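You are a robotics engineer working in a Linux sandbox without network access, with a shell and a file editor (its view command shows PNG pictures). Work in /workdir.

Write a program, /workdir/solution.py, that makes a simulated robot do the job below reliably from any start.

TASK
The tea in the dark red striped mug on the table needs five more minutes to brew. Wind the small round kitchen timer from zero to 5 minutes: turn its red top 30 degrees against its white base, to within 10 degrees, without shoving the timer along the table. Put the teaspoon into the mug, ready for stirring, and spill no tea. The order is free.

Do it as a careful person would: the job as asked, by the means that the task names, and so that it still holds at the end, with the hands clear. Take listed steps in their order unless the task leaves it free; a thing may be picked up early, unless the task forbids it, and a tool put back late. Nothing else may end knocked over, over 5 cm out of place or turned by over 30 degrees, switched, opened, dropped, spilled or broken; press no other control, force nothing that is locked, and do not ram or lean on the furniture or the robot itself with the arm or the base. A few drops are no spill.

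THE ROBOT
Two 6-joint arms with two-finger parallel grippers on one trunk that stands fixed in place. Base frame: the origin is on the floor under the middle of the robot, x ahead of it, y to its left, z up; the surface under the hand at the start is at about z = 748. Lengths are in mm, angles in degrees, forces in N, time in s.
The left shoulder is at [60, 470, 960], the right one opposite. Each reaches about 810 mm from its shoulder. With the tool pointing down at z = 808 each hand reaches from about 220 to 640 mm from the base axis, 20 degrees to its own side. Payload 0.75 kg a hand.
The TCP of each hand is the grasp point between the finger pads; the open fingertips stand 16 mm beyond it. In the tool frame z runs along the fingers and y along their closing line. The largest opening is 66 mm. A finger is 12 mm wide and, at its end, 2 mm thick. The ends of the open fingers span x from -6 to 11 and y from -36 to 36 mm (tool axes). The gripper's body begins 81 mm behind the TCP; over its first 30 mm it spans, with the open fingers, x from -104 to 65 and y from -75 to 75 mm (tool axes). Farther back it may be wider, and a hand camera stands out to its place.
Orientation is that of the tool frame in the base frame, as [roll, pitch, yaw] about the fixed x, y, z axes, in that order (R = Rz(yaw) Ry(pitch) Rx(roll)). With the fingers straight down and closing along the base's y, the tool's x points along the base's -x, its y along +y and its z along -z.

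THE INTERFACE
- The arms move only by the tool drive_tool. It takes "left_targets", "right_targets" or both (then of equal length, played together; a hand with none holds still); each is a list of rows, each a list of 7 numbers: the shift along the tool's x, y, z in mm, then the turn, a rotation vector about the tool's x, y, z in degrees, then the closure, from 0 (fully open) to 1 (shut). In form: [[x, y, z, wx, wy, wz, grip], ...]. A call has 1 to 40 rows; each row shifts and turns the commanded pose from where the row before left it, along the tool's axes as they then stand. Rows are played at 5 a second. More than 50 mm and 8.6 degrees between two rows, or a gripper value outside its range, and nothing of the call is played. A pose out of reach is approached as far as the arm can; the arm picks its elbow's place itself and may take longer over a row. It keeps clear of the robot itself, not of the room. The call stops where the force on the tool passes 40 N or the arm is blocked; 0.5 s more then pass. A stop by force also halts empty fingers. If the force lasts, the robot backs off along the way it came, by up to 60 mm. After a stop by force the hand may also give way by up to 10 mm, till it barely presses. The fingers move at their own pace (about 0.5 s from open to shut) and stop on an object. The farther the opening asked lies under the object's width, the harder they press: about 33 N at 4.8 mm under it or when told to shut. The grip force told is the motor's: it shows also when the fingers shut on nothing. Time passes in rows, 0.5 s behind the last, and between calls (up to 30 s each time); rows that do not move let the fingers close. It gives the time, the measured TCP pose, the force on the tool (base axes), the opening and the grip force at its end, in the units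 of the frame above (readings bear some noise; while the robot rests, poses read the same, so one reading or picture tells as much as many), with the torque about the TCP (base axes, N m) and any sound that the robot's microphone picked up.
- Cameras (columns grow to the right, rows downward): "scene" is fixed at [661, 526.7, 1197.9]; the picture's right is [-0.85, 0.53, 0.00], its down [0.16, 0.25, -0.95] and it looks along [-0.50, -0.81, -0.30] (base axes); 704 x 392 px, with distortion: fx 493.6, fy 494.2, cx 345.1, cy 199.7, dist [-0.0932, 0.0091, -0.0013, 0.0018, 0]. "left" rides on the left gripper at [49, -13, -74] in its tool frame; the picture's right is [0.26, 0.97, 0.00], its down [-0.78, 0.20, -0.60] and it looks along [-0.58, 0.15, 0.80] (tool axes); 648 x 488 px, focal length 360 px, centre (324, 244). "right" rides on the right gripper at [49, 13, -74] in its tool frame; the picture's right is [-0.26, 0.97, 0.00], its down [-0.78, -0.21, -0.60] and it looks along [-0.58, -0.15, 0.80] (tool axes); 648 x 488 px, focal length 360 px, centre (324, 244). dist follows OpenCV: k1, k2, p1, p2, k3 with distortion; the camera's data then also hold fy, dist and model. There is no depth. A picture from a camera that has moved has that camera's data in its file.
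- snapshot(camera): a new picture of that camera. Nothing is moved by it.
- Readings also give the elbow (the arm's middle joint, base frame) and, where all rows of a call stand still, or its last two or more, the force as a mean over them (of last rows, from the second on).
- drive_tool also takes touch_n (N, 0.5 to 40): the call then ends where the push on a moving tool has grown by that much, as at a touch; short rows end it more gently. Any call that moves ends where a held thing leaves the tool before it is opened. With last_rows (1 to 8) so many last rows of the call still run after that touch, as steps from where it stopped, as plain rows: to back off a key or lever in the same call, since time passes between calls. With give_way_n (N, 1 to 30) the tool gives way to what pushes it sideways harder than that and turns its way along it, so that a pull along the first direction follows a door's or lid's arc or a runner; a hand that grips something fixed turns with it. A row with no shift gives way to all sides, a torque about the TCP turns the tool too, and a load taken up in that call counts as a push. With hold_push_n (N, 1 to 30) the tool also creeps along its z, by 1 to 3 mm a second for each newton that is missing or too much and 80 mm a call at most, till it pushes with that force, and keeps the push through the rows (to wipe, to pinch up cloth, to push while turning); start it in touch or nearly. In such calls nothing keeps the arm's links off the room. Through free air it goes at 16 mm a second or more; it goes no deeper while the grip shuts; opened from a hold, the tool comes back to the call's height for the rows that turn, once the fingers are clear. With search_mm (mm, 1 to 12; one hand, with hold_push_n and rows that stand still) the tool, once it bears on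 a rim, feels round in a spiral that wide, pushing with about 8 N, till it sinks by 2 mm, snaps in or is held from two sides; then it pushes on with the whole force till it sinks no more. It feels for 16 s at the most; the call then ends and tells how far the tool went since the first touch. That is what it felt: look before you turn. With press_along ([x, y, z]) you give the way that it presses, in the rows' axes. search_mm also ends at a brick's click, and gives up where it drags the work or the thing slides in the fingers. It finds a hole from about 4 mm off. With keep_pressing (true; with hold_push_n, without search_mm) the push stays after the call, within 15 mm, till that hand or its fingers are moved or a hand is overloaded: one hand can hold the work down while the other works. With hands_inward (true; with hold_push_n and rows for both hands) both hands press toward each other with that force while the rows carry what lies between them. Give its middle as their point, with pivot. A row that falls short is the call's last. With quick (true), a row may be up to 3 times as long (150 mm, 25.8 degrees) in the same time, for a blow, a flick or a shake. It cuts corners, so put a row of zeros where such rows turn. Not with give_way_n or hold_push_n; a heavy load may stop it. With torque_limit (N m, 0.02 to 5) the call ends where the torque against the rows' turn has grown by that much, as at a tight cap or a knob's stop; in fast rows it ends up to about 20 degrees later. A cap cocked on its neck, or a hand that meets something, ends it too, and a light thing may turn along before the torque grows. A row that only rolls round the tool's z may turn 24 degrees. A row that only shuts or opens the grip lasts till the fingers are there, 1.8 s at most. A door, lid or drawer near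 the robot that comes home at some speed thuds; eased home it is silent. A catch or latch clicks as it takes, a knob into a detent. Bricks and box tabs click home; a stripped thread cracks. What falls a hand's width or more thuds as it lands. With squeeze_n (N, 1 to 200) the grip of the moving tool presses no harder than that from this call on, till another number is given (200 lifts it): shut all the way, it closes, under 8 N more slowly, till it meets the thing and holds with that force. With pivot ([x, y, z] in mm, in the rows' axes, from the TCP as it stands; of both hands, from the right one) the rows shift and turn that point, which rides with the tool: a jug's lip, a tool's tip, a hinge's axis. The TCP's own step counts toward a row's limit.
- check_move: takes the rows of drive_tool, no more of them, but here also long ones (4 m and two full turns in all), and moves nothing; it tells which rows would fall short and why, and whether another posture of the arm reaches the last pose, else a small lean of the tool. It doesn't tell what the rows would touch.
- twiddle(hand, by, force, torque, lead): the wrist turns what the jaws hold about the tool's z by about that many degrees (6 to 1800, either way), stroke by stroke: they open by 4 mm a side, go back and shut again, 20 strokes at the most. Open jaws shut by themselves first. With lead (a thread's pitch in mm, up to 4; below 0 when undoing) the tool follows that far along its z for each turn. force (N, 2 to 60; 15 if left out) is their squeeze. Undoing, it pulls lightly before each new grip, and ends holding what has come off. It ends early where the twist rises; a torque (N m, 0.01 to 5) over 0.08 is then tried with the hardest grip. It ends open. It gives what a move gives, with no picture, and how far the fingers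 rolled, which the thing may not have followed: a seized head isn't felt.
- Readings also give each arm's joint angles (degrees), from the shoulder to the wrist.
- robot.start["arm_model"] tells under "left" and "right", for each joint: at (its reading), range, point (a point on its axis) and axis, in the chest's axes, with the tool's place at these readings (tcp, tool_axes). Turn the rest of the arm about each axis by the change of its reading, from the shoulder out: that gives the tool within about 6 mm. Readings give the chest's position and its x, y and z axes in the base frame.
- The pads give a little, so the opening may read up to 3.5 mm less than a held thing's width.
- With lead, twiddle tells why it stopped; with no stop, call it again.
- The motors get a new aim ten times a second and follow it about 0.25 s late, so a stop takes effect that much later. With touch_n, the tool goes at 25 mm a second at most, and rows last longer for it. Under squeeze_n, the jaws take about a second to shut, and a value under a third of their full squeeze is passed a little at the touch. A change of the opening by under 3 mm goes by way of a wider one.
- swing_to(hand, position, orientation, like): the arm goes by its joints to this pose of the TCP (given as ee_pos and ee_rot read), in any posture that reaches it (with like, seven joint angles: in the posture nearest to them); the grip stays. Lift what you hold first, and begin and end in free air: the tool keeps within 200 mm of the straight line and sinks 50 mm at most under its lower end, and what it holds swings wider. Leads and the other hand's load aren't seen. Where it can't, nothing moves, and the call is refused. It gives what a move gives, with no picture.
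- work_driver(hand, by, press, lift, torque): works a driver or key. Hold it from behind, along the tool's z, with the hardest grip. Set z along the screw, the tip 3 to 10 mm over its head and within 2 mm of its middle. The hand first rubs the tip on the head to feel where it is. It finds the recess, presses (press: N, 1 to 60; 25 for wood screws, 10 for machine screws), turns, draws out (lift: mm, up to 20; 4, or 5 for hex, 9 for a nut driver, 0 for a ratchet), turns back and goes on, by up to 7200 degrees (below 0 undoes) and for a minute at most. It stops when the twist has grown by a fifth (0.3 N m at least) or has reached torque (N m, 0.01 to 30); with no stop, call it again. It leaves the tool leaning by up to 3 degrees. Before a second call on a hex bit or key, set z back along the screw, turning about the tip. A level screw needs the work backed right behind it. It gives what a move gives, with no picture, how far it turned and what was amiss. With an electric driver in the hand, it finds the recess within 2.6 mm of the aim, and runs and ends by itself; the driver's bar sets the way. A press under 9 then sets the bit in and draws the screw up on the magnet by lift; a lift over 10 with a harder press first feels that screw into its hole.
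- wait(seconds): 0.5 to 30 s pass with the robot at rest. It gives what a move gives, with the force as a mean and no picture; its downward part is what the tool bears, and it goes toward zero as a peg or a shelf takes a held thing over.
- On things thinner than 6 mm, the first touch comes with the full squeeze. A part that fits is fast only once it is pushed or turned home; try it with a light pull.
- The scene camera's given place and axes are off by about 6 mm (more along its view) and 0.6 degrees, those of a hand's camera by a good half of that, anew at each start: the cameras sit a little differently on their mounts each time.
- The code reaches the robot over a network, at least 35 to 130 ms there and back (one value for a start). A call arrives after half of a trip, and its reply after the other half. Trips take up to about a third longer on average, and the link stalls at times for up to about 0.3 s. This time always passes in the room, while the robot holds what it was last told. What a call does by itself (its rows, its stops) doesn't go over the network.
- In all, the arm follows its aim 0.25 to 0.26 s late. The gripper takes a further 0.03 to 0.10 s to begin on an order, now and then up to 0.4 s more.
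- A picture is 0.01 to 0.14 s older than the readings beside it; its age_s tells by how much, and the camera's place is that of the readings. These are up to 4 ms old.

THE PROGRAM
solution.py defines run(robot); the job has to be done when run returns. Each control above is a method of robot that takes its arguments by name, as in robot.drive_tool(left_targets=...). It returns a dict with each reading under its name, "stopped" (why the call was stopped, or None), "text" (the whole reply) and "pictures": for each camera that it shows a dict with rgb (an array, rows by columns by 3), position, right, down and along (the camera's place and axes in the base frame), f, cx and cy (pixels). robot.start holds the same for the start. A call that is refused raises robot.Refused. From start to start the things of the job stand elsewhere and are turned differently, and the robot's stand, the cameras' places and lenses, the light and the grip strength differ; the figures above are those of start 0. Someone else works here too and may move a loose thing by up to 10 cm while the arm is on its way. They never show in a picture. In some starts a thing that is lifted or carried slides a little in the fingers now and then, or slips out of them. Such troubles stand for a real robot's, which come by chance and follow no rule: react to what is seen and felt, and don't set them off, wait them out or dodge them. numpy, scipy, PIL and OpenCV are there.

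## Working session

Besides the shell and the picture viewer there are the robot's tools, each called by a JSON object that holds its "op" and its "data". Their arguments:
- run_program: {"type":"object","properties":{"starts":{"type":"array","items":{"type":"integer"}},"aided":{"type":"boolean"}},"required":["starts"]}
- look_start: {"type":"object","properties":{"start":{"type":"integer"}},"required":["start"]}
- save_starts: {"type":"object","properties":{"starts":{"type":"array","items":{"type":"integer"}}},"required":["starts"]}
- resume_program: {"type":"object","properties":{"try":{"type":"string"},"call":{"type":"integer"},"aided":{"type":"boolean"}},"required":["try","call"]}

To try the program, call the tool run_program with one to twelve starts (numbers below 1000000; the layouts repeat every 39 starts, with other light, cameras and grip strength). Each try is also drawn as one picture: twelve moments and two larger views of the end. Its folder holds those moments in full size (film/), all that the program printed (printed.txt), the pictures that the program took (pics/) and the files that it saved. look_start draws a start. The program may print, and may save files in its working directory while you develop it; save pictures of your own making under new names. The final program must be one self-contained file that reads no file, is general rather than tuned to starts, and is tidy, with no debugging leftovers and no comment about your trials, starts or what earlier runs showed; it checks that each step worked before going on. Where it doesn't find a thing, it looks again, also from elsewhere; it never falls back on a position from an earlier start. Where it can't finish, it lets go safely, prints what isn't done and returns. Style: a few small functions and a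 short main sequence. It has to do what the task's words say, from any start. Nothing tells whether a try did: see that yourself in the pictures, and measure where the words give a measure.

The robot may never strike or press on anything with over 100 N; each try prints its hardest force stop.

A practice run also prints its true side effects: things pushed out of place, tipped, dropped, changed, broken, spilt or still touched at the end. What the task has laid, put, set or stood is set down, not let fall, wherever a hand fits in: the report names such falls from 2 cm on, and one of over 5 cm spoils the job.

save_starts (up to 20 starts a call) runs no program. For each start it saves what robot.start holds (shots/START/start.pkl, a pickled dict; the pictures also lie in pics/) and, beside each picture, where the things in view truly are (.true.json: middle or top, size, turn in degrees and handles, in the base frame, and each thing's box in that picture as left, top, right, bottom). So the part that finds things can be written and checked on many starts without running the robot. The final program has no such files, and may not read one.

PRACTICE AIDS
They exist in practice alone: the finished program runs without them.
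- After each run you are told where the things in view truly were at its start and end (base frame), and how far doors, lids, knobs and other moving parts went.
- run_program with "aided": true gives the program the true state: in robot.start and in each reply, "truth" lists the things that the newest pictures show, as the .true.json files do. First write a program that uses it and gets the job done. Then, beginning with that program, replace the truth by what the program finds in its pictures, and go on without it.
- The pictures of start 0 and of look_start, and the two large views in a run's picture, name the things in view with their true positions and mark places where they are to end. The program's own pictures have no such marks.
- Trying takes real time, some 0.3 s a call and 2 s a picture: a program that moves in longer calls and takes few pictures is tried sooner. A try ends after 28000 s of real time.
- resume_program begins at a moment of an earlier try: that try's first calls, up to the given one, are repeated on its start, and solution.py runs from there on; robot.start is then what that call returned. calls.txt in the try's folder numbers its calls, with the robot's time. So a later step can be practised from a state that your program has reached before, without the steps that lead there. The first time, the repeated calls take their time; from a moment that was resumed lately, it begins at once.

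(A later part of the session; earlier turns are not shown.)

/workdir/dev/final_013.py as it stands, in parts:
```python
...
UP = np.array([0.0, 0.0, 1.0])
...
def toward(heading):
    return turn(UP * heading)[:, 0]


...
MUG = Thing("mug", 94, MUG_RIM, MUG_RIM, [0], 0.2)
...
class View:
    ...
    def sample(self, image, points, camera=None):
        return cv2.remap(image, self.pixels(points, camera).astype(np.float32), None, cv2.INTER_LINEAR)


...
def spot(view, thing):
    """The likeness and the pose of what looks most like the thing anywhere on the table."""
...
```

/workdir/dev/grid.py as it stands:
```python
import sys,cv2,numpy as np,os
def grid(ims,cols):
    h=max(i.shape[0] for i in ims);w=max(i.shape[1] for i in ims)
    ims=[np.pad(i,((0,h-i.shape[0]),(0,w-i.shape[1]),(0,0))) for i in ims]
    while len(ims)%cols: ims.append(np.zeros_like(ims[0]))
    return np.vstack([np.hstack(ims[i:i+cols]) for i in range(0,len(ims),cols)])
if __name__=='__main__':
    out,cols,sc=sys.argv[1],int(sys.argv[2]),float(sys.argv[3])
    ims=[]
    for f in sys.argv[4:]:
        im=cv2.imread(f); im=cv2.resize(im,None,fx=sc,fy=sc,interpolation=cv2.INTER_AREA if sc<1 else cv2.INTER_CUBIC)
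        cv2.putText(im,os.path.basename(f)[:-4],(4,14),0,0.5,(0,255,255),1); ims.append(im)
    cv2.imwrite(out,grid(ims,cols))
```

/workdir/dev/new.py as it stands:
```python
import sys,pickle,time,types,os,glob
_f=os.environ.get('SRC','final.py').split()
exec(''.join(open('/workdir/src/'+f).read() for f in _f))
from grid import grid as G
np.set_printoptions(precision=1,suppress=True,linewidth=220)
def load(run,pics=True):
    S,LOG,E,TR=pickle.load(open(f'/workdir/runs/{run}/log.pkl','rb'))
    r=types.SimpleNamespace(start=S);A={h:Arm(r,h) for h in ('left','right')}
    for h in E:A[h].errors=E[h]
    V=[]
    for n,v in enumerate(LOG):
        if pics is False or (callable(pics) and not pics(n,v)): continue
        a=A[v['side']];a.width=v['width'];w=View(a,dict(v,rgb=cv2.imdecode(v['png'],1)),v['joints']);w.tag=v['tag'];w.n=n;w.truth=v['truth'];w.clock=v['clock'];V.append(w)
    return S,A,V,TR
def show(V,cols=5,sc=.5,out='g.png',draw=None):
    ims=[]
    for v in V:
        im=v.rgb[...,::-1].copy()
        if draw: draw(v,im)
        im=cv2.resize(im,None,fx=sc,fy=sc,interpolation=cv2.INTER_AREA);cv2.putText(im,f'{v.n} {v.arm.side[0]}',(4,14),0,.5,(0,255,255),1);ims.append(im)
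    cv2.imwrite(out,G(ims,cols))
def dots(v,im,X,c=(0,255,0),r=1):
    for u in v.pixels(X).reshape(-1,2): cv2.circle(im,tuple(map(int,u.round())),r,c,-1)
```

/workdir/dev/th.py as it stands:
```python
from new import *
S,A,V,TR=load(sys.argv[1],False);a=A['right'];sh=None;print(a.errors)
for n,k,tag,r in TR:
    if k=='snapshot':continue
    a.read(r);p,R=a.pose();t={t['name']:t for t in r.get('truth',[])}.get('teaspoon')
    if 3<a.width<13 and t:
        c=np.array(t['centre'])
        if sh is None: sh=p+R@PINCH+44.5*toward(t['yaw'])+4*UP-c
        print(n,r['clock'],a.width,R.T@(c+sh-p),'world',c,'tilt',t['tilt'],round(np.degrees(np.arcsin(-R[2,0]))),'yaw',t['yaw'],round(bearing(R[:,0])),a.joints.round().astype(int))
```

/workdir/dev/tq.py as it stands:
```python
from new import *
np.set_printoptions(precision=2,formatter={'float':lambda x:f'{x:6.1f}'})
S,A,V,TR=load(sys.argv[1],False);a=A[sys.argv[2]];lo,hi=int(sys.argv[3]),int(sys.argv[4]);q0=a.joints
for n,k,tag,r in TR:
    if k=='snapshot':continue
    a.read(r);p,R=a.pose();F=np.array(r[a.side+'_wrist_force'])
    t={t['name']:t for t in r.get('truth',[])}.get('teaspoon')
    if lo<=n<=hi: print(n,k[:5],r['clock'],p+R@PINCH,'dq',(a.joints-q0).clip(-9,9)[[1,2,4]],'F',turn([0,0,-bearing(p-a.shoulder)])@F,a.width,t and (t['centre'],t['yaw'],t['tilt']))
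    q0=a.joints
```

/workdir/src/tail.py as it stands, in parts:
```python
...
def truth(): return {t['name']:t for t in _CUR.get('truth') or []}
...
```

View /workdir/dev/g.png

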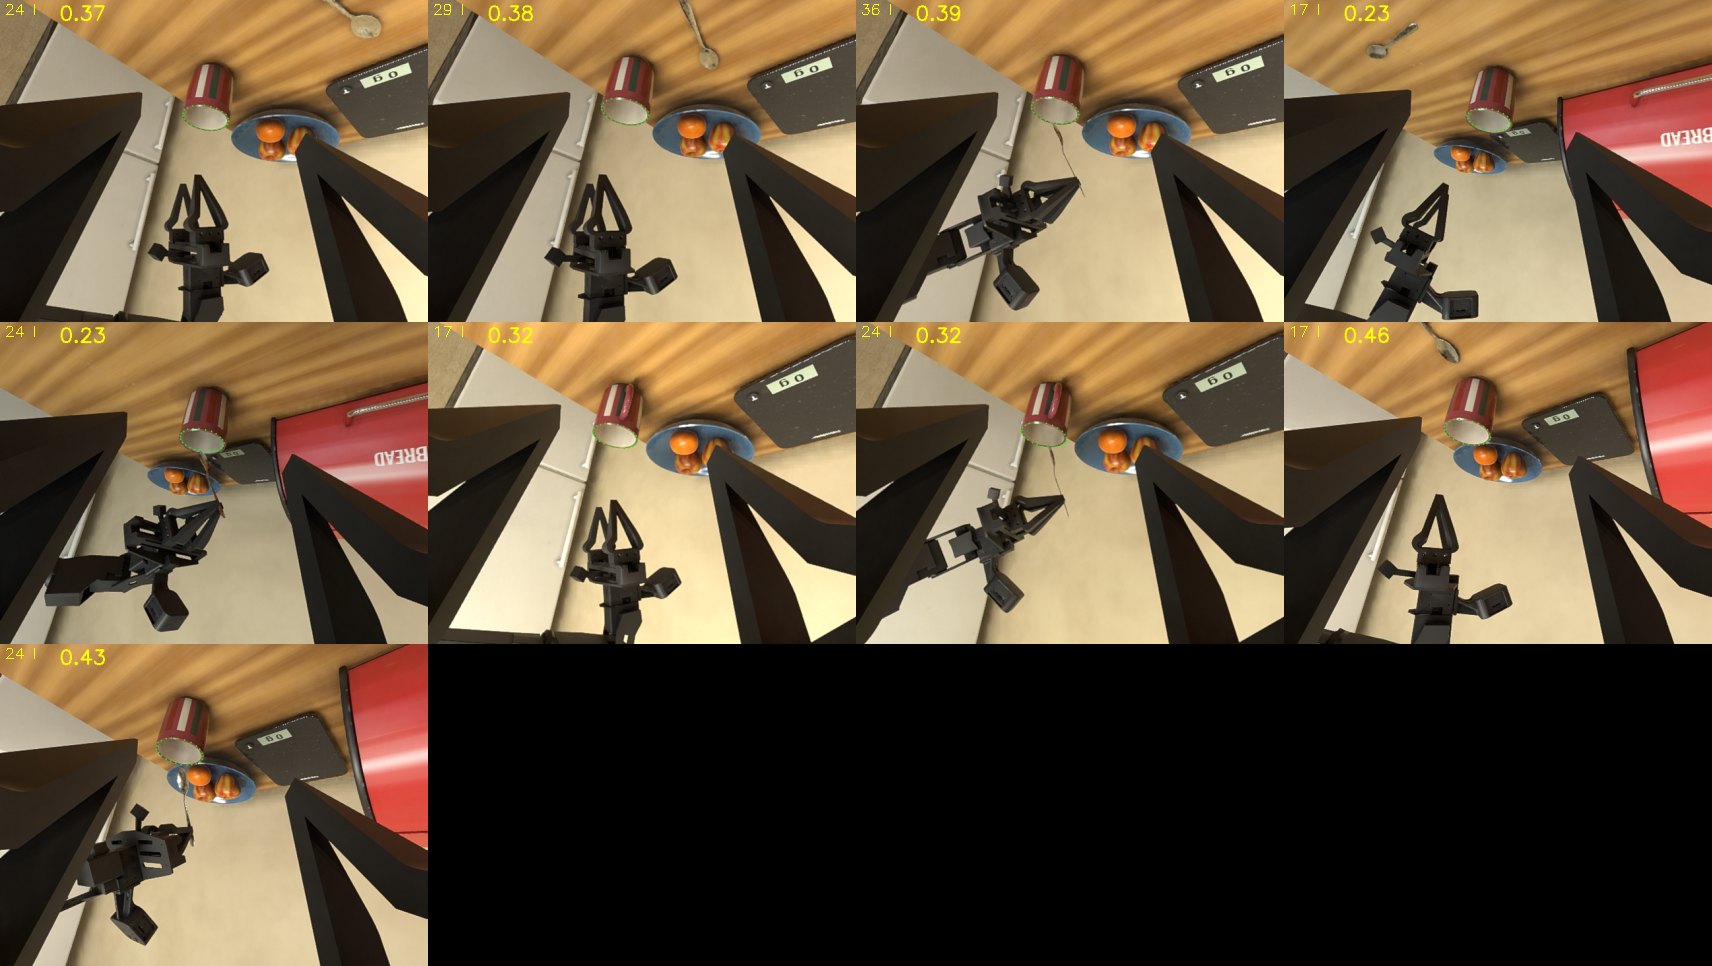

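```bash
cd /workdir/dev
cat > ts.py <<'EOF'
from new import *
def streak2(view,mug,pc=30,lo=-35,hi=22):
    lines=np.array([[mug[:3]+36*toward(a)+95*UP+np.outer(np.linspace(lo,hi,20),.5*toward(a+d)+.87*UP)+s*toward(a+d+90) for a in range(0,360,4) for d in(-24,-12,0,12,24)] for s in(-8,0,8)])
    l,m,r=(np.log(view.sample(view.rgb,x)+10.) for x in lines)
    c=np.minimum(abs(m-l).max(2),abs(m-r).max(2))*view.sample(view.maps['not red'],lines[1])
    return np.percentile(c,pc,axis=1).max()
D=[]
for d in sorted(glob.glob('/workdir/runs/01[23]_*')):
    S,A,V,TR=load(os.path.basename(d),lambda n,v:v['tag'].endswith('find_mug>find') or n in(11,14,15))
    for v in V:
        t=v.truth.get('teaspoon');inside=bool(t and t['centre'][2]>790)
        s,m=spot(v,MUG)
        if s>.35:D.append((inside,v,m))
for k in [(20,-35,22),(30,-35,22),(50,-35,22),(30,-50,22),(40,-50,22),(30,-20,20)]:
    R=np.array([(i,streak2(v,m,*k)) for i,v,m in D]);print(k,'in',(100*np.sort(R[R[:,0]==1,1])).astype(int),'out',len(R),(100*np.sort(R[R[:,0]==0,1])[-8:]).astype(int))
EOF
python3 ts.py
```

```text
(20, -35, 22) in [16 17 20 25 27 30 36 40 51] out 41 [10 11 11 12 13 13 13 13]
(30, -35, 22) in [23 23 29 30 34 34 42 46 54] out 41 [12 13 13 14 14 14 16 16]
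(50, -35, 22) in [27 30 35 39 47 49 51 63 66] out 41 [21 23 24 24 27 27 29 32]
(30, -50, 22) in [23 24 26 28 35 41 44 45 48] out 41 [ 9 10 11 11 13 14 14 15]
(40, -50, 22) in [24 27 32 36 41 45 46 56 64] out 41 [12 12 12 12 15 16 16 16]
(30, -20, 20) in [25 29 29 29 31 40 41 43 50] out 41 [19 19 21 21 23 23 27 33]
```

```bash
cd /workdir/src; ls; cat build.sh; cat ed.py; cat a_arm.py a2_shapes.py
```

```text
a2_shapes.py
a_arm.py
b_view.py
build.sh
c_task.py
ed.py
final.py
tail.py
trace.py
x_spoon.py
#!/bin/bash
cd /workdir/src; cat a_arm.py a2_shapes.py b_view.py c_task.py > final.py
if [ "$1" = final ]; then cp final.py ../solution.py; else cat final.py trace.py tail.py > ../solution.py; fi
python3 -m py_compile ../solution.py && wc -l final.py; rm -rf ../__pycache__
def sub(f,*pairs):
    s=open('/workdir/src/'+f).read()
    for a,b in zip(pairs[::2],pairs[1::2]):
        if isinstance(a,tuple): i=s.index(a[0]); j=s.index(a[1],i+1) if a[1] else len(s); s=s[:i]+b+s[j:]
        else:
            assert s.count(a)==1,(s.count(a),a); s=s.replace(a,b)
    open('/workdir/src/'+f,'w').write(s)
"""Put the teaspoon into the mug of tea, then wind the kitchen timer to five minutes.

Each arm first calibrates its joints from its own pictures and then works in its own frame.
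Lengths are in mm, angles in degrees. The pose of a thing is (x, y, z of the table, yaw).
"""
import itertools
from collections import namedtuple

import cv2
import numpy as np
from scipy.optimize import least_squares
from scipy.spatial.transform import Rotation

UP = np.array([0.0, 0.0, 1.0])
OPEN = 66.0
JOINTS = [0, 1, 3, 4, 5, 6]
STIFFNESS = np.array([43, 265, 227, 78, 37, 10.4])  # N m / rad
# How far a joint's command has to lead it, against friction and weight, as its angle rises or falls.
LEADS = np.array([[0.11, -0.3, 0.0, 0.1, 0.15, 0.15], [-0.11, -2.4, -0.7, -0.1, -0.2, -0.15]])
# Expected size of the errors: six joint offsets, the camera's turn and its shift on the mount.
ERROR_SCALE = np.array([0.01, 0.5, 0.5, 3, 3, 3, 0.3, 0.3, 0.3, 2.5, 2.5, 2.5])
# Places (x, y, z, heading, tilt) from which the left hand surveys the table; mirrored for the right.
SURVEY = [(300, 300, 1060, 0, -15), (300, 120, 1030, -10, -20), (400, 120, 1010, 40, 0),
          (430, 220, 1010, 70, -10), (360, 180, 1010, -30, 15), (330, 420, 1010, -45, 5),
          (450, 300, 1020, -90, -10), (460, 300, 1010, -20, -15)]
SEARCH = [(330, 380, 1040, -20, -10), (520, 380, 1030, -10, 5), (480, 200, 1030, -30, 5),
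          (300, 200, 1040, -50, -10), (260, 20, 1030, -65, 0), (400, 70, 1020, -50, 15)]


class Trouble(Exception):
    """A step did not work."""


def turn(vector):
    return Rotation.from_rotvec(vector, degrees=True).as_matrix()


def turn_vector(matrix):
    return Rotation.from_matrix(matrix).as_rotvec(degrees=True)


def toward(heading):
    return turn(UP * heading)[:, 0]


def bearing(vector):
    return np.degrees(np.arctan2(vector[1], vector[0]))


def wrap(angle, period=360):
    return (angle + period / 2) % period - period / 2


def apart(a, b):
    """Distance along the table."""
    return np.linalg.norm(a[..., :2] - b[..., :2], axis=-1)


def attitude(heading, tilt=0, cant=0):
    """Tool axes: fingers down, -x toward heading, fingers tilted that way and canted sideways."""
    return turn([0, 0, heading]) @ turn([cant, 0, 0]) @ turn([0, 180 - tilt, 0])


def camera_axes(picture):
    return Rotation.from_matrix(np.transpose([picture[k] for k in ("right", "down", "along")])).as_matrix()


class Arm:
    """One arm: its kinematics, their errors, and moves that allow for the joints' friction."""

    def __init__(self, robot, side):
        self.robot, self.side, self.sign = robot, side, 1 if side == "left" else -1
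        model, chest = robot.start["arm_model"][side], np.array(robot.start["chest position"])
        self.at, self.axes, self.limits, points = (
            np.array(model[key])[JOINTS] for key in ("at", "axis", "range", "point"))
        self.points, self.tcp = points + chest, model["tcp"] + chest
        self.tool = Rotation.from_matrix(np.transpose(model["tool_axes"])).as_matrix()
        self.shoulder, self.table = self.points[1], 750.0
        self.leads, self.errors, self.grip, self.aim = LEADS.copy(), np.zeros(12), 0.0, None
        self.read(robot.start)
        picture, (place, axes) = robot.start["pictures"][side], self.pose()
        self.mount = axes.T @ (picture["position"] - place), axes.T @ camera_axes(picture)

    def forward(self, joints):
        """The TCP's place, its axes and its Jacobian."""
        rotation, shift, axes, points = np.eye(3), np.zeros(3), [], []
        for axis, point, step in zip(self.axes, self.points, turn(self.axes * (joints - self.at)[:, None])):
            axes.append(rotation @ axis)
            points.append(rotation @ point + shift)
            shift, rotation = shift + rotation @ (point - step @ point), rotation @ step
        place = rotation @ self.tcp + shift
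        return place, rotation @ self.tool, np.hstack([np.radians(np.cross(axes, place - points)), axes]).T

    def inverse(self, place, axes, joints):
        """Joint angles near the given ones for a pose, or None."""
        for _ in range(40):
            now, now_axes, jacobian = self.forward(joints)
            miss = np.r_[place - now, turn_vector(axes @ now_axes.T)]
            if abs(miss).max() < 0.01:
                return joints
            step = np.linalg.lstsq(jacobian, miss)[0]
            joints = joints + step * min(1, 20 / abs(step).max())
        return None

    def posture(self, place, axes, margin=0):
        """Joint readings that truly give a pose, away from limits and a straight wrist, or None."""
        guess = np.array([-self.sign * bearing(place - self.shoulder), 10, 90, 0, 80, 0])
        joints = self.inverse(place, axes, guess)
        if joints is None:
            return None
        if wrap(joints[4]) < 0:
            joints = joints * [1, 1, 1, 1, -1, 1] + [0, 0, 0, 180, 0, 180]
        joints = wrap(joints - self.errors[:6])
        room = [*(joints - self.limits[:, 0] - 1), *(self.limits[:, 1] - joints - 1), joints[2] - 17, joints[4] - 15]
        return joints if min(room) > margin else None

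    def pose(self):
        return self.forward(self.joints + self.errors[:6])[:2]

    def camera(self, joints, errors):
        place, axes, _ = self.forward(joints + errors[:6])
        return place + axes @ (self.mount[0] + errors[9:]), axes @ turn(errors[6:9]) @ self.mount[1]

    def read(self, reply):
        self.reading = [reply[f"{self.side}_{key}"] for key in ("ee_pos", "ee_rot", "joint angles")]
        place, angles, joints = map(np.array, self.reading)
        finer = self.inverse(place, Rotation.from_euler("xyz", angles, degrees=True).as_matrix(), joints[JOINTS])
        self.joints = joints[JOINTS] if finer is None else finer
        self.width = reply[f"{self.side}_width"]

    def anchor(self):
        """Make the commanded pose known, by commanding the one that is read."""
        if self.aim is None:
            (place, angles, joints), self.aim = self.reading, self.joints
            self.read(self.robot.swing_to(hand=self.side, position=place, orientation=angles, like=joints))

    def drive(self, steps, **options):
        """Send tool steps. The commanded pose counts as unknown afterwards."""
        self.aim = None
        rows = [np.r_[step, self.grip].tolist() for step in steps]
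        reply = self.robot.drive_tool(**{f"{self.side}_targets": rows}, **options)
        self.read(reply)
        cut_short = reply["stopped"] or next((key for key in reply if "out of reach" in key), None)
        if cut_short:
            raise Trouble(cut_short)

    def command(self, aims, **options):
        """Send joint aims."""
        poses = [self.forward(aim)[:2] for aim in [self.aim, *aims]]
        steps = [np.r_[axes.T @ (goal - place), turn_vector(axes.T @ goal_axes)]
                 for (place, axes), (goal, goal_axes) in zip(poses, poses[1:])]
        for first in range(0, len(steps), 40):
            self.drive(steps[first:first + 40], **options)
        self.aim = aims[-1]

    def follow(self, path, free=True):
        """Move the joints along a path; in free air, learn how far their commands must lead."""
        self.anchor()
        start, lead, aims = self.joints, self.aim - self.joints, []
        for joints, step in zip(path, np.diff([start, *path], axis=0)):
            lead = lead + np.clip(np.where(step > 0, *self.leads) - lead, -5 * abs(step), 5 * abs(step))
            lead = np.clip(lead, self.leads[1] - 0.3, self.leads[0] + 0.3)
            aims.append(joints + lead)
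        self.command(aims + aims[-1:])
        for row, sign in enumerate((1, -1)):
            moved = free & (sign * step > 0.05) & (sign * (self.joints - start) > 0.15)
            seen = np.clip(self.aim - self.joints, LEADS[row] - 0.7, LEADS[row] + 0.7)
            self.leads[row] += moved * 0.5 * (seen - self.leads[row])

    def swing(self, place, axes):
        """Go to a pose by way of the joints, over the things on the table."""
        goal = self.posture(place, axes)
        if goal is None:
            raise Trouble("a pose is out of reach")
        poses = [self.forward(joints) for joints in np.linspace(self.joints, goal, 11)]
        rows = max(max(np.linalg.norm(b[0] - a[0]) / 30, np.linalg.norm(turn_vector(a[1].T @ b[1])) / 6)
                   for a, b in zip(poses, poses[1:]))
        self.follow(np.linspace(self.joints, goal, int(10 * rows) + 2)[1:])

    def line(self, place, axes, step=15, free=True):
        """Go to a pose in a straight line."""
        start, start_axes = self.pose()
        twist, path = turn_vector(axes @ start_axes.T), [self.joints + self.errors[:6]]
        rows = int(max(np.linalg.norm(place - start) / step, np.linalg.norm(twist) / 5)) + 1
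        for part in np.arange(1, rows + 1) / rows:
            path.append(self.inverse(start + part * (place - start), turn(part * twist) @ start_axes, path[-1]))
            if path[-1] is None:
                raise Trouble("a pose is out of reach")
        self.follow(path[1:] - self.errors[:6], free)

    def rise(self, height):
        """Go up to a height, drawing in toward the shoulder where the reach calls for it."""
        place, axes = self.pose()
        if place[2] < height:
            goals = (np.r_[place[:2], height] + back * toward(bearing(self.shoulder - place)) for back in range(0, 150, 15))
            self.line(next((goal for goal in goals if self.posture(goal, axes) is not None), np.r_[place[:2], height]), axes)

    def park(self):
        self.swing(np.array([300, self.sign * 470, 1080]), attitude(0))

    def jaws(self, width, squeeze=200):
        self.anchor()
        self.grip = 1 - width / OPEN
        self.command([self.aim], squeeze_n=squeeze)

    def press_down(self, rows):
        """Creep down toward a light push, and tell how far the hand sank."""
        place, axes = self.pose()
        self.drive(np.zeros((rows, 6)), hold_push_n=3, press_along=(-UP @ axes).tolist())
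        return place[2] - self.pose()[0][2]

    def touch_table(self):
        if not any(self.press_down(6) < 0.7 for _ in range(8)):
            raise Trouble("the hand did not meet the table")

    def look(self):
        picture = self.robot.snapshot(camera=self.side)["pictures"][self.side]
        axes = camera_axes(picture) @ self.mount[1].T
        joints = self.inverse(picture["position"] - axes @ self.mount[0], axes, self.joints)
        return View(self, picture, self.joints if joints is None else joints)


def grid(xs, ys, z):
    return np.stack(np.meshgrid(xs, ys, [z]), -1)[:, :, 0]


def ring(height, *radii):
    return np.array([radius * toward(angle) + height * UP for radius in radii for angle in range(0, 360, 5)])


def spoon_points(start, end, across, margin=0.0):
    """Points along the lying spoon, whose origin is the middle of its bowl, at fractions of its half width."""
    x = np.arange(start, end, 1.5)
    half = np.interp(x, [-111, -108, -99, -66, -31, -24, -14, 0, 11, 20, 24], [1.5, 4, 5.5, 4, 2.3, 3, 10, 13, 11, 6, 1])
    z = np.interp(x, [-111, -33, -16], [1.5, 7, 5])
    return np.vstack([np.c_[x, part * (half + margin), z] for part in across])


# Sections through a finger: its x range, its thickness and its z in the tool's frame.
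FINGER = [((-2.5, 9.5), 3, 16.5), ((-19, 27), 19, -32), ((-28, 33), 60, -48)]
FINGERTIPS = np.array([[8.2, -33.2, 16], [8.2, 33.2, 16]])
AJAR = 28.0
# Points on the hand with its fingers ajar, as rows across it: x, half width and z.
HAND = np.array([[x, part * half, z] for part in np.linspace(-1, 1, 7) for x, half, z in [
    (-2, 17, 16), (9, 17, 16), (-10, 24, -8), (18, 24, -8), (-19, 31, -32), (27, 31, -32), (-22, 39, -60),
    (27, 39, -60), (-20, 75, -81), (20, 75, -81), (52, 30, -62), (65, 30, -72), (-60, 22, -108), (-104, 22, -108)]])
PINCH = np.array([3.5, 0.0, 16.0])  # the point of the tool that pinches the spoon
PADS = np.array([1.5, 0.0, 9.0])  # the point of the tool that goes on the timer's axis
GRIP_AT = -88.0  # where the spoon is pinched, from the middle of its bowl
HOVER = 135.0  # height of the fingertips over the table at which they pass over the mug
CLEAR = 985.0  # z of the TCP at which the hand passes over everything
LEAN = 27.0  # of the spoon as it goes into the mug
PRESS = 6.0  # N, on the timer as it is wound
FIVE_MINUTES = 30.0
# A shape is a list of colours, each with the points of the thing that should show it.
SPOON_HANDLE = [("steel", spoon_points(-110, -25, (-0.75, 0, 0.75))), ("wood", spoon_points(-111, -25, (-1, 1), 2))]
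SPOON_BOWL = [("steel", spoon_points(-23, 24, (-0.85, -0.4, 0.4, 0.85))),
              ("wood", np.vstack([spoon_points(-23, 25, (-1, 1), 2.5), spoon_points(26, 28, np.linspace(-3, 3, 6))]))]
MUG_RIM = [("red", ring(94, 38.3, 39.7)), ("white", ring(94, 33, 35)), ("not red", ring(94, 43.5))]
MUG_HANDLE = [("red", grid(np.arange(46, 68, 2), [-2, 0, 2], 80).reshape(-1, 3))]
TIMER_TOP = [("scarlet", ring(53, 8, 18, 25)), ("red", ring(53, 28)), ("not red", ring(53, 35, 38))]
# Radius and height of the circles that make the outline of the timer's red top.
DOME = [(30.6, 49.5), (28.1, 55.8), (23.9, 58.1), (19.4, 60.0)]

# The round blob is sought first, then the whole shape at each yaw; least is the likeness that counts as found.
Thing = namedtuple("Thing", "name height blob shape yaws least")
SPOON = Thing("teaspoon", 5, [("steel", ring(5, 3, 7, 10)), ("wood", ring(5, 26, 30))],
              SPOON_HANDLE + SPOON_BOWL, range(0, 360, 2), 0.25)
MUG = Thing("mug", 94, MUG_RIM, MUG_RIM, [0], 0.2)
TIMER = Thing("timer", 53, TIMER_TOP, TIMER_TOP, [0], 0.6)
```

```bash
cd /workdir/src; cat b_view.py; cat trace.py tail.py
```

```text
def ramp(values, zero, one):
    return np.clip((values - zero) / (one - zero), 0, 1)


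class View:
    """A hand camera's picture, where it was taken from, and maps of how much each pixel shows of a colour."""

    def __init__(self, arm, picture, joints):
        self.arm, self.joints, self.width, self.rgb = arm, joints, arm.width, picture["rgb"]
        self.focal, self.centre = picture["f"], np.array([picture["cx"], picture["cy"]]) - 0.5
        self.develop()

    def develop(self):
        self.place, self.axes = self.arm.camera(self.joints, self.arm.errors)
        seen = self.past_fingers()
        r, g, b = np.moveaxis(cv2.GaussianBlur(self.rgb, (0, 0), 0.7).astype(np.float32) + 4, 2, 0)
        warmth = np.clip((r - b) / (r + b), 0, 1)
        filled = np.where(seen, warmth, np.median(warmth[seen]))
        around = cv2.medianBlur((255 * filled).astype(np.uint8), 101) / 255 + 0.01
        steel = ramp(warmth / around, 0.85, 0.6) * (around > 0.15)
        red = ramp((r - g) / (r + g) - 0.8 * np.maximum(g - b, 0) / (g + b), 0.05, 0.17)
        scarlet = red * ramp(r / g, 1.7, 2.2) * ramp(r / np.median(r[seen]), 0.5, 0.75)
        white = ramp(abs(r - b) / (r + b), 0.32, 0.24) * ramp(g, 45, 65) * (1 - red)
        wood = (1 - steel) * (1 - red) * ramp(warmth, 0.1, 0.2)
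        maps = {"seen": 1, "steel": steel, "wood": wood, "red": red, "not red": 1 - red,
                "scarlet": scarlet, "white": white}
        self.maps = {name: (seen * values).astype(np.float32) for name, values in maps.items()}

    def past_fingers(self):
        seen = np.ones(self.rgb.shape[:2], np.uint8)
        for side in (-1, 1):
            corners = [[x, side * (self.width / 2 + y), z]
                       for xs, thick, z in FINGER for x in xs for y in (-0.6, thick)]
            outline = self.pixels(np.array(corners), self.on_tool(self.arm.errors))
            cv2.fillConvexPoly(seen, cv2.convexHull(outline.astype(np.int32)), 0)
        return seen > 0

    def on_tool(self, errors):
        """The camera's place and axes in the tool's frame."""
        return self.arm.mount[0] + errors[9:], turn(errors[6:9]) @ self.arm.mount[1]

    def pixels(self, points, camera=None):
        place, axes = camera or (self.place, self.axes)
        local = (points - place) @ axes
        return np.clip(local[..., :2] / np.maximum(local[..., 2:], 1e-3) * self.focal + self.centre, -9999, 9999)

    def rays(self, pixels):
        return np.c_[(pixels - self.centre) / self.focal, np.ones(len(pixels))]

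    def sample(self, image, points, camera=None):
        return cv2.remap(image, self.pixels(points, camera).astype(np.float32), None, cv2.INTER_LINEAR)


def matched_rays(views):
    """Features seen in two views: the views' numbers, and the rays in each camera's own axes."""
    sift, found, pairs = cv2.SIFT_create(1500, contrastThreshold=0.012), [], []
    for view in views:
        points, marks = sift.detectAndCompute(cv2.cvtColor(view.rgb, cv2.COLOR_RGB2GRAY), None)
        found.append((view.rays([point.pt for point in points]), np.sqrt(marks / marks.sum(1)[:, None])))
    for (i, (rays_i, marks_i)), (j, (rays_j, marks_j)) in itertools.combinations(enumerate(found), 2):
        for best, second in cv2.BFMatcher().knnMatch(marks_i, marks_j, k=2):
            a, b = rays_i[best.queryIdx], rays_j[best.trainIdx]
            if best.distance < 0.75 * second.distance and np.linalg.norm(a - b) > 0.01:
                pairs.append((i, j, a, b))
    return map(np.array, zip(*pairs))


def fingertip_pixels(views):
    """Where the front corners of the open fingertips lie: they are what stays dark in all pictures."""
    view, still = views[0], np.sort([view.rgb[..., 0] for view in views], 0)[-2]
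    corners = []
    for side in (-1, 1):
        patch = grid(np.arange(-14, 26, 0.1), side * np.arange(16, 52, 0.1), FINGERTIPS[0, 2])
        shades = view.sample(still, patch, view.arm.mount)
        blobs = cv2.connectedComponents(cv2.threshold(shades, 0, 1, cv2.THRESH_BINARY_INV | cv2.THRESH_OTSU)[1])[1]
        finger = patch[blobs == np.bincount(blobs[blobs > 0]).argmax()]
        corners.append(finger[np.argmax(finger @ [1, -side, 0])])
    return view.pixels(np.array(corners), view.arm.mount)


def calibrate(arm, views):
    """Find the arm's errors that make matched rays meet and put the fingertips where they are seen."""
    (i, j, rays_i, rays_j), tips = matched_rays(views), fingertip_pixels(views)

    def ray_misses(errors):
        places, axes = map(np.array, zip(*[arm.camera(view.joints, errors) for view in views]))
        a, b = np.einsum("nij,nj->ni", axes[i], rays_i), np.einsum("nij,nj->ni", axes[j], rays_j)
        across_a, across_b = np.cross(places[j] - places[i], a), np.cross(places[j] - places[i], b)
        return views[0].focal * (across_a * b).sum(1) / np.sqrt((across_a ** 2 + across_b ** 2).sum(1))

    def misses(errors, weights):
        tip_misses = views[0].pixels(FINGERTIPS, views[0].on_tool(errors)) - tips
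        return np.r_[weights * ray_misses(errors), 3 * tip_misses.ravel(), errors / ERROR_SCALE]

    errors = np.zeros(12)
    for scale in (20, 10, 5, 2, 1, 0.7, 0.5, 0.5):
        weights = 1 / scale / (1 + (ray_misses(errors) / (2 * scale)) ** 2)
        errors = least_squares(misses, errors, x_scale=ERROR_SCALE, max_nfev=3, args=(weights,)).x
    if (abs(ray_misses(errors)) < 1).sum() < 60:
        raise Trouble(f"the {arm.side} arm could not be calibrated")
    arm.errors = errors
    for view in views:
        view.develop()


def likeness(view, shape, poses):
    """From 0 to 1, how well a view shows a shape at each pose."""
    result, turned = 1, turn(poses[:, 3:] * UP).transpose(0, 2, 1)
    for colour, points in shape:
        world = points @ turned + poses[:, None, :3]
        shown, seen = (view.sample(view.maps[name], world).mean(1) for name in (colour, "seen"))
        result = result * shown / np.maximum(seen, 0.7)
    return result


def fit(view, shape, pose, spread):
    """The likeness and the pose, near the given one, at which a view shows a shape best."""
    random = np.random.default_rng(0)
    poses = pose + random.normal(size=(300, 4)) * spread
    for _ in range(7):
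        scores = likeness(view, shape, poses)
        best = poses[np.argsort(-scores)[:20]]
        poses = random.multivariate_normal(best.mean(0), 1.5 * np.cov(best.T), 120)
    return scores.max(), best.mean(0)


def spot(view, thing):
    """The likeness and the pose of what looks most like the thing anywhere on the table."""
    places, scores = grid(np.arange(170, 690, 2.0), np.arange(-540, 420, 2.0), view.arm.table), 1
    for colour, points in thing.blob:
        kernel = np.histogram2d(points[:, 1], points[:, 0], [np.arange(-45, 46, 2)] * 2)[0] / len(points)
        scores = scores * cv2.filter2D(view.sample(view.maps[colour], places + UP * thing.height), -1, kernel)
    peaks = np.where(scores == cv2.dilate(scores, np.ones((9, 9))), scores, 0)
    found = []
    for place in places.reshape(-1, 3)[np.argsort(-peaks.ravel())[:5]]:
        poses = np.array([[*place, yaw] for yaw in thing.yaws])
        found.append(fit(view, thing.shape, poses[likeness(view, thing.shape, poses).argmax()], [3, 3, 0, 2]))
    return max(found, key=lambda hit: hit[0])


def pick_out(views, thing):
    """The pose of the thing on which the views agree best, or None."""
    scores, poses = map(np.array, zip(*[spot(view, thing) for view in views]))
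    scores[scores < thing.least] = 0
    support = (apart(poses[:, None], poses) < 30) @ scores ** 2 * scores
    return poses[support.argmax()] if support.any() else None



TRACE=['pick_out','find','find_mug','plan_pinch','follow_spoon','pick_up_spoon','plan_lean','watch_mug','stand_spoon','streak','lay_back','outline_timer','read_scale','turn_top','wind_by','keep_trying','tour']

# ---- development harness ----
import pickle as _pk, time as _tm, traceback as _tb, functools as _ft
np.set_printoptions(precision=1,suppress=True,linewidth=220)
_V=[];_ARMS={};_CUR={};_STACK=[];_TR=[]
def say(*a):
    with open('log.txt','a') as f: print(*a,file=f)
def _short(x):
    if isinstance(x,np.ndarray): return str(x) if x.size<=6 else 'A'
    if isinstance(x,(float,np.floating)): return f'{x:.2f}'
    if isinstance(x,(list,tuple)): return '('+','.join(map(_short,x))+')' if len(x)<5 else f'[{len(x)}]'
    if isinstance(x,Arm): return x.side[0]
    if isinstance(x,View): return f'v{x.n}'
    if isinstance(x,dict): return x.get('name','{}')
    if hasattr(x,'name'): return x.name
    return str(x)[:30]
class _Proxy:
    def __init__(s,r): s._r=r; s.n=0
    def __getattr__(s,k):
        f=getattr(s._r,k)
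        if k in('start','Refused'): return f
        def g(**kw):
            r=f(**kw); s.n+=1
            _CUR.update({k:v for k,v in r.items() if k not in('pictures','text')}); _CUR['n']=s.n
            _TR.append((s.n,k,'>'.join(_STACK),{k:v for k,v in r.items() if k not in('pictures','text')}))
            x={q:r[q] for q in r if q not in s._r.start and 'allow' not in q and 'mean' not in q}
            if r.get('stopped') or (x and k!='snapshot'): say('   !!',s.n,k,r.get('stopped'),x)
            return r
        return g
def truth(): return {t['name']:t for t in _CUR.get('truth') or []}
_look=Arm.look
def _look2(s):
    v=_look(s); v.n=len(_V); v.tag='>'.join(_STACK); _ARMS[s.side]=s
    _V.append(dict(side=s.side,joints=v.joints,width=v.width,png=cv2.imencode('.png',v.rgb)[1],f=v.focal,cx=v.centre[0]+.5,cy=v.centre[1]+.5,tag=v.tag,truth=truth(),call=_CUR['n'],clock=_CUR.get('clock'))); return v
Arm.look=_look2
def _trace(name):
    f=globals()[name]
    def g(*a,**k):
        _STACK.append(name)
        try: r=f(*a,**k)
        except Exception as e:
            say(' '*len(_STACK)+name,'RAISED',repr(e)); raise
        finally: _STACK.pop()
        say(' '*(len(_STACK)+1)+name,*map(_short,a),'->',_short(r),f"#{_CUR.get('n')} v{len(_V)-1} t{_CUR.get('clock')}"); return r
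    globals()[name]=g
for _n in TRACE:
    if _n in globals(): _trace(_n)
_run=run
def run(robot):
    try: _run(_Proxy(robot))
    except Exception: say(_tb.format_exc()); print(_tb.format_exc()[-400:])
    finally: _pk.dump((robot.start,_V,{h:a.errors for h,a in _ARMS.items()},_TR),open('log.pkl','wb'))
_fit=fit
def fit(v,shape,*a):
    r=_fit(v,shape,*a)
    if _STACK[-1:]==['follow_spoon']: say('      score %.2f'%r[0])
    return r
_spot=spot
def spot(v,t):
    r=_spot(v,t)
    if _STACK[-1:]!=['pick_out']: say('      spot',v.n,t.name,'%.2f'%r[0],r[1])
    return r
```

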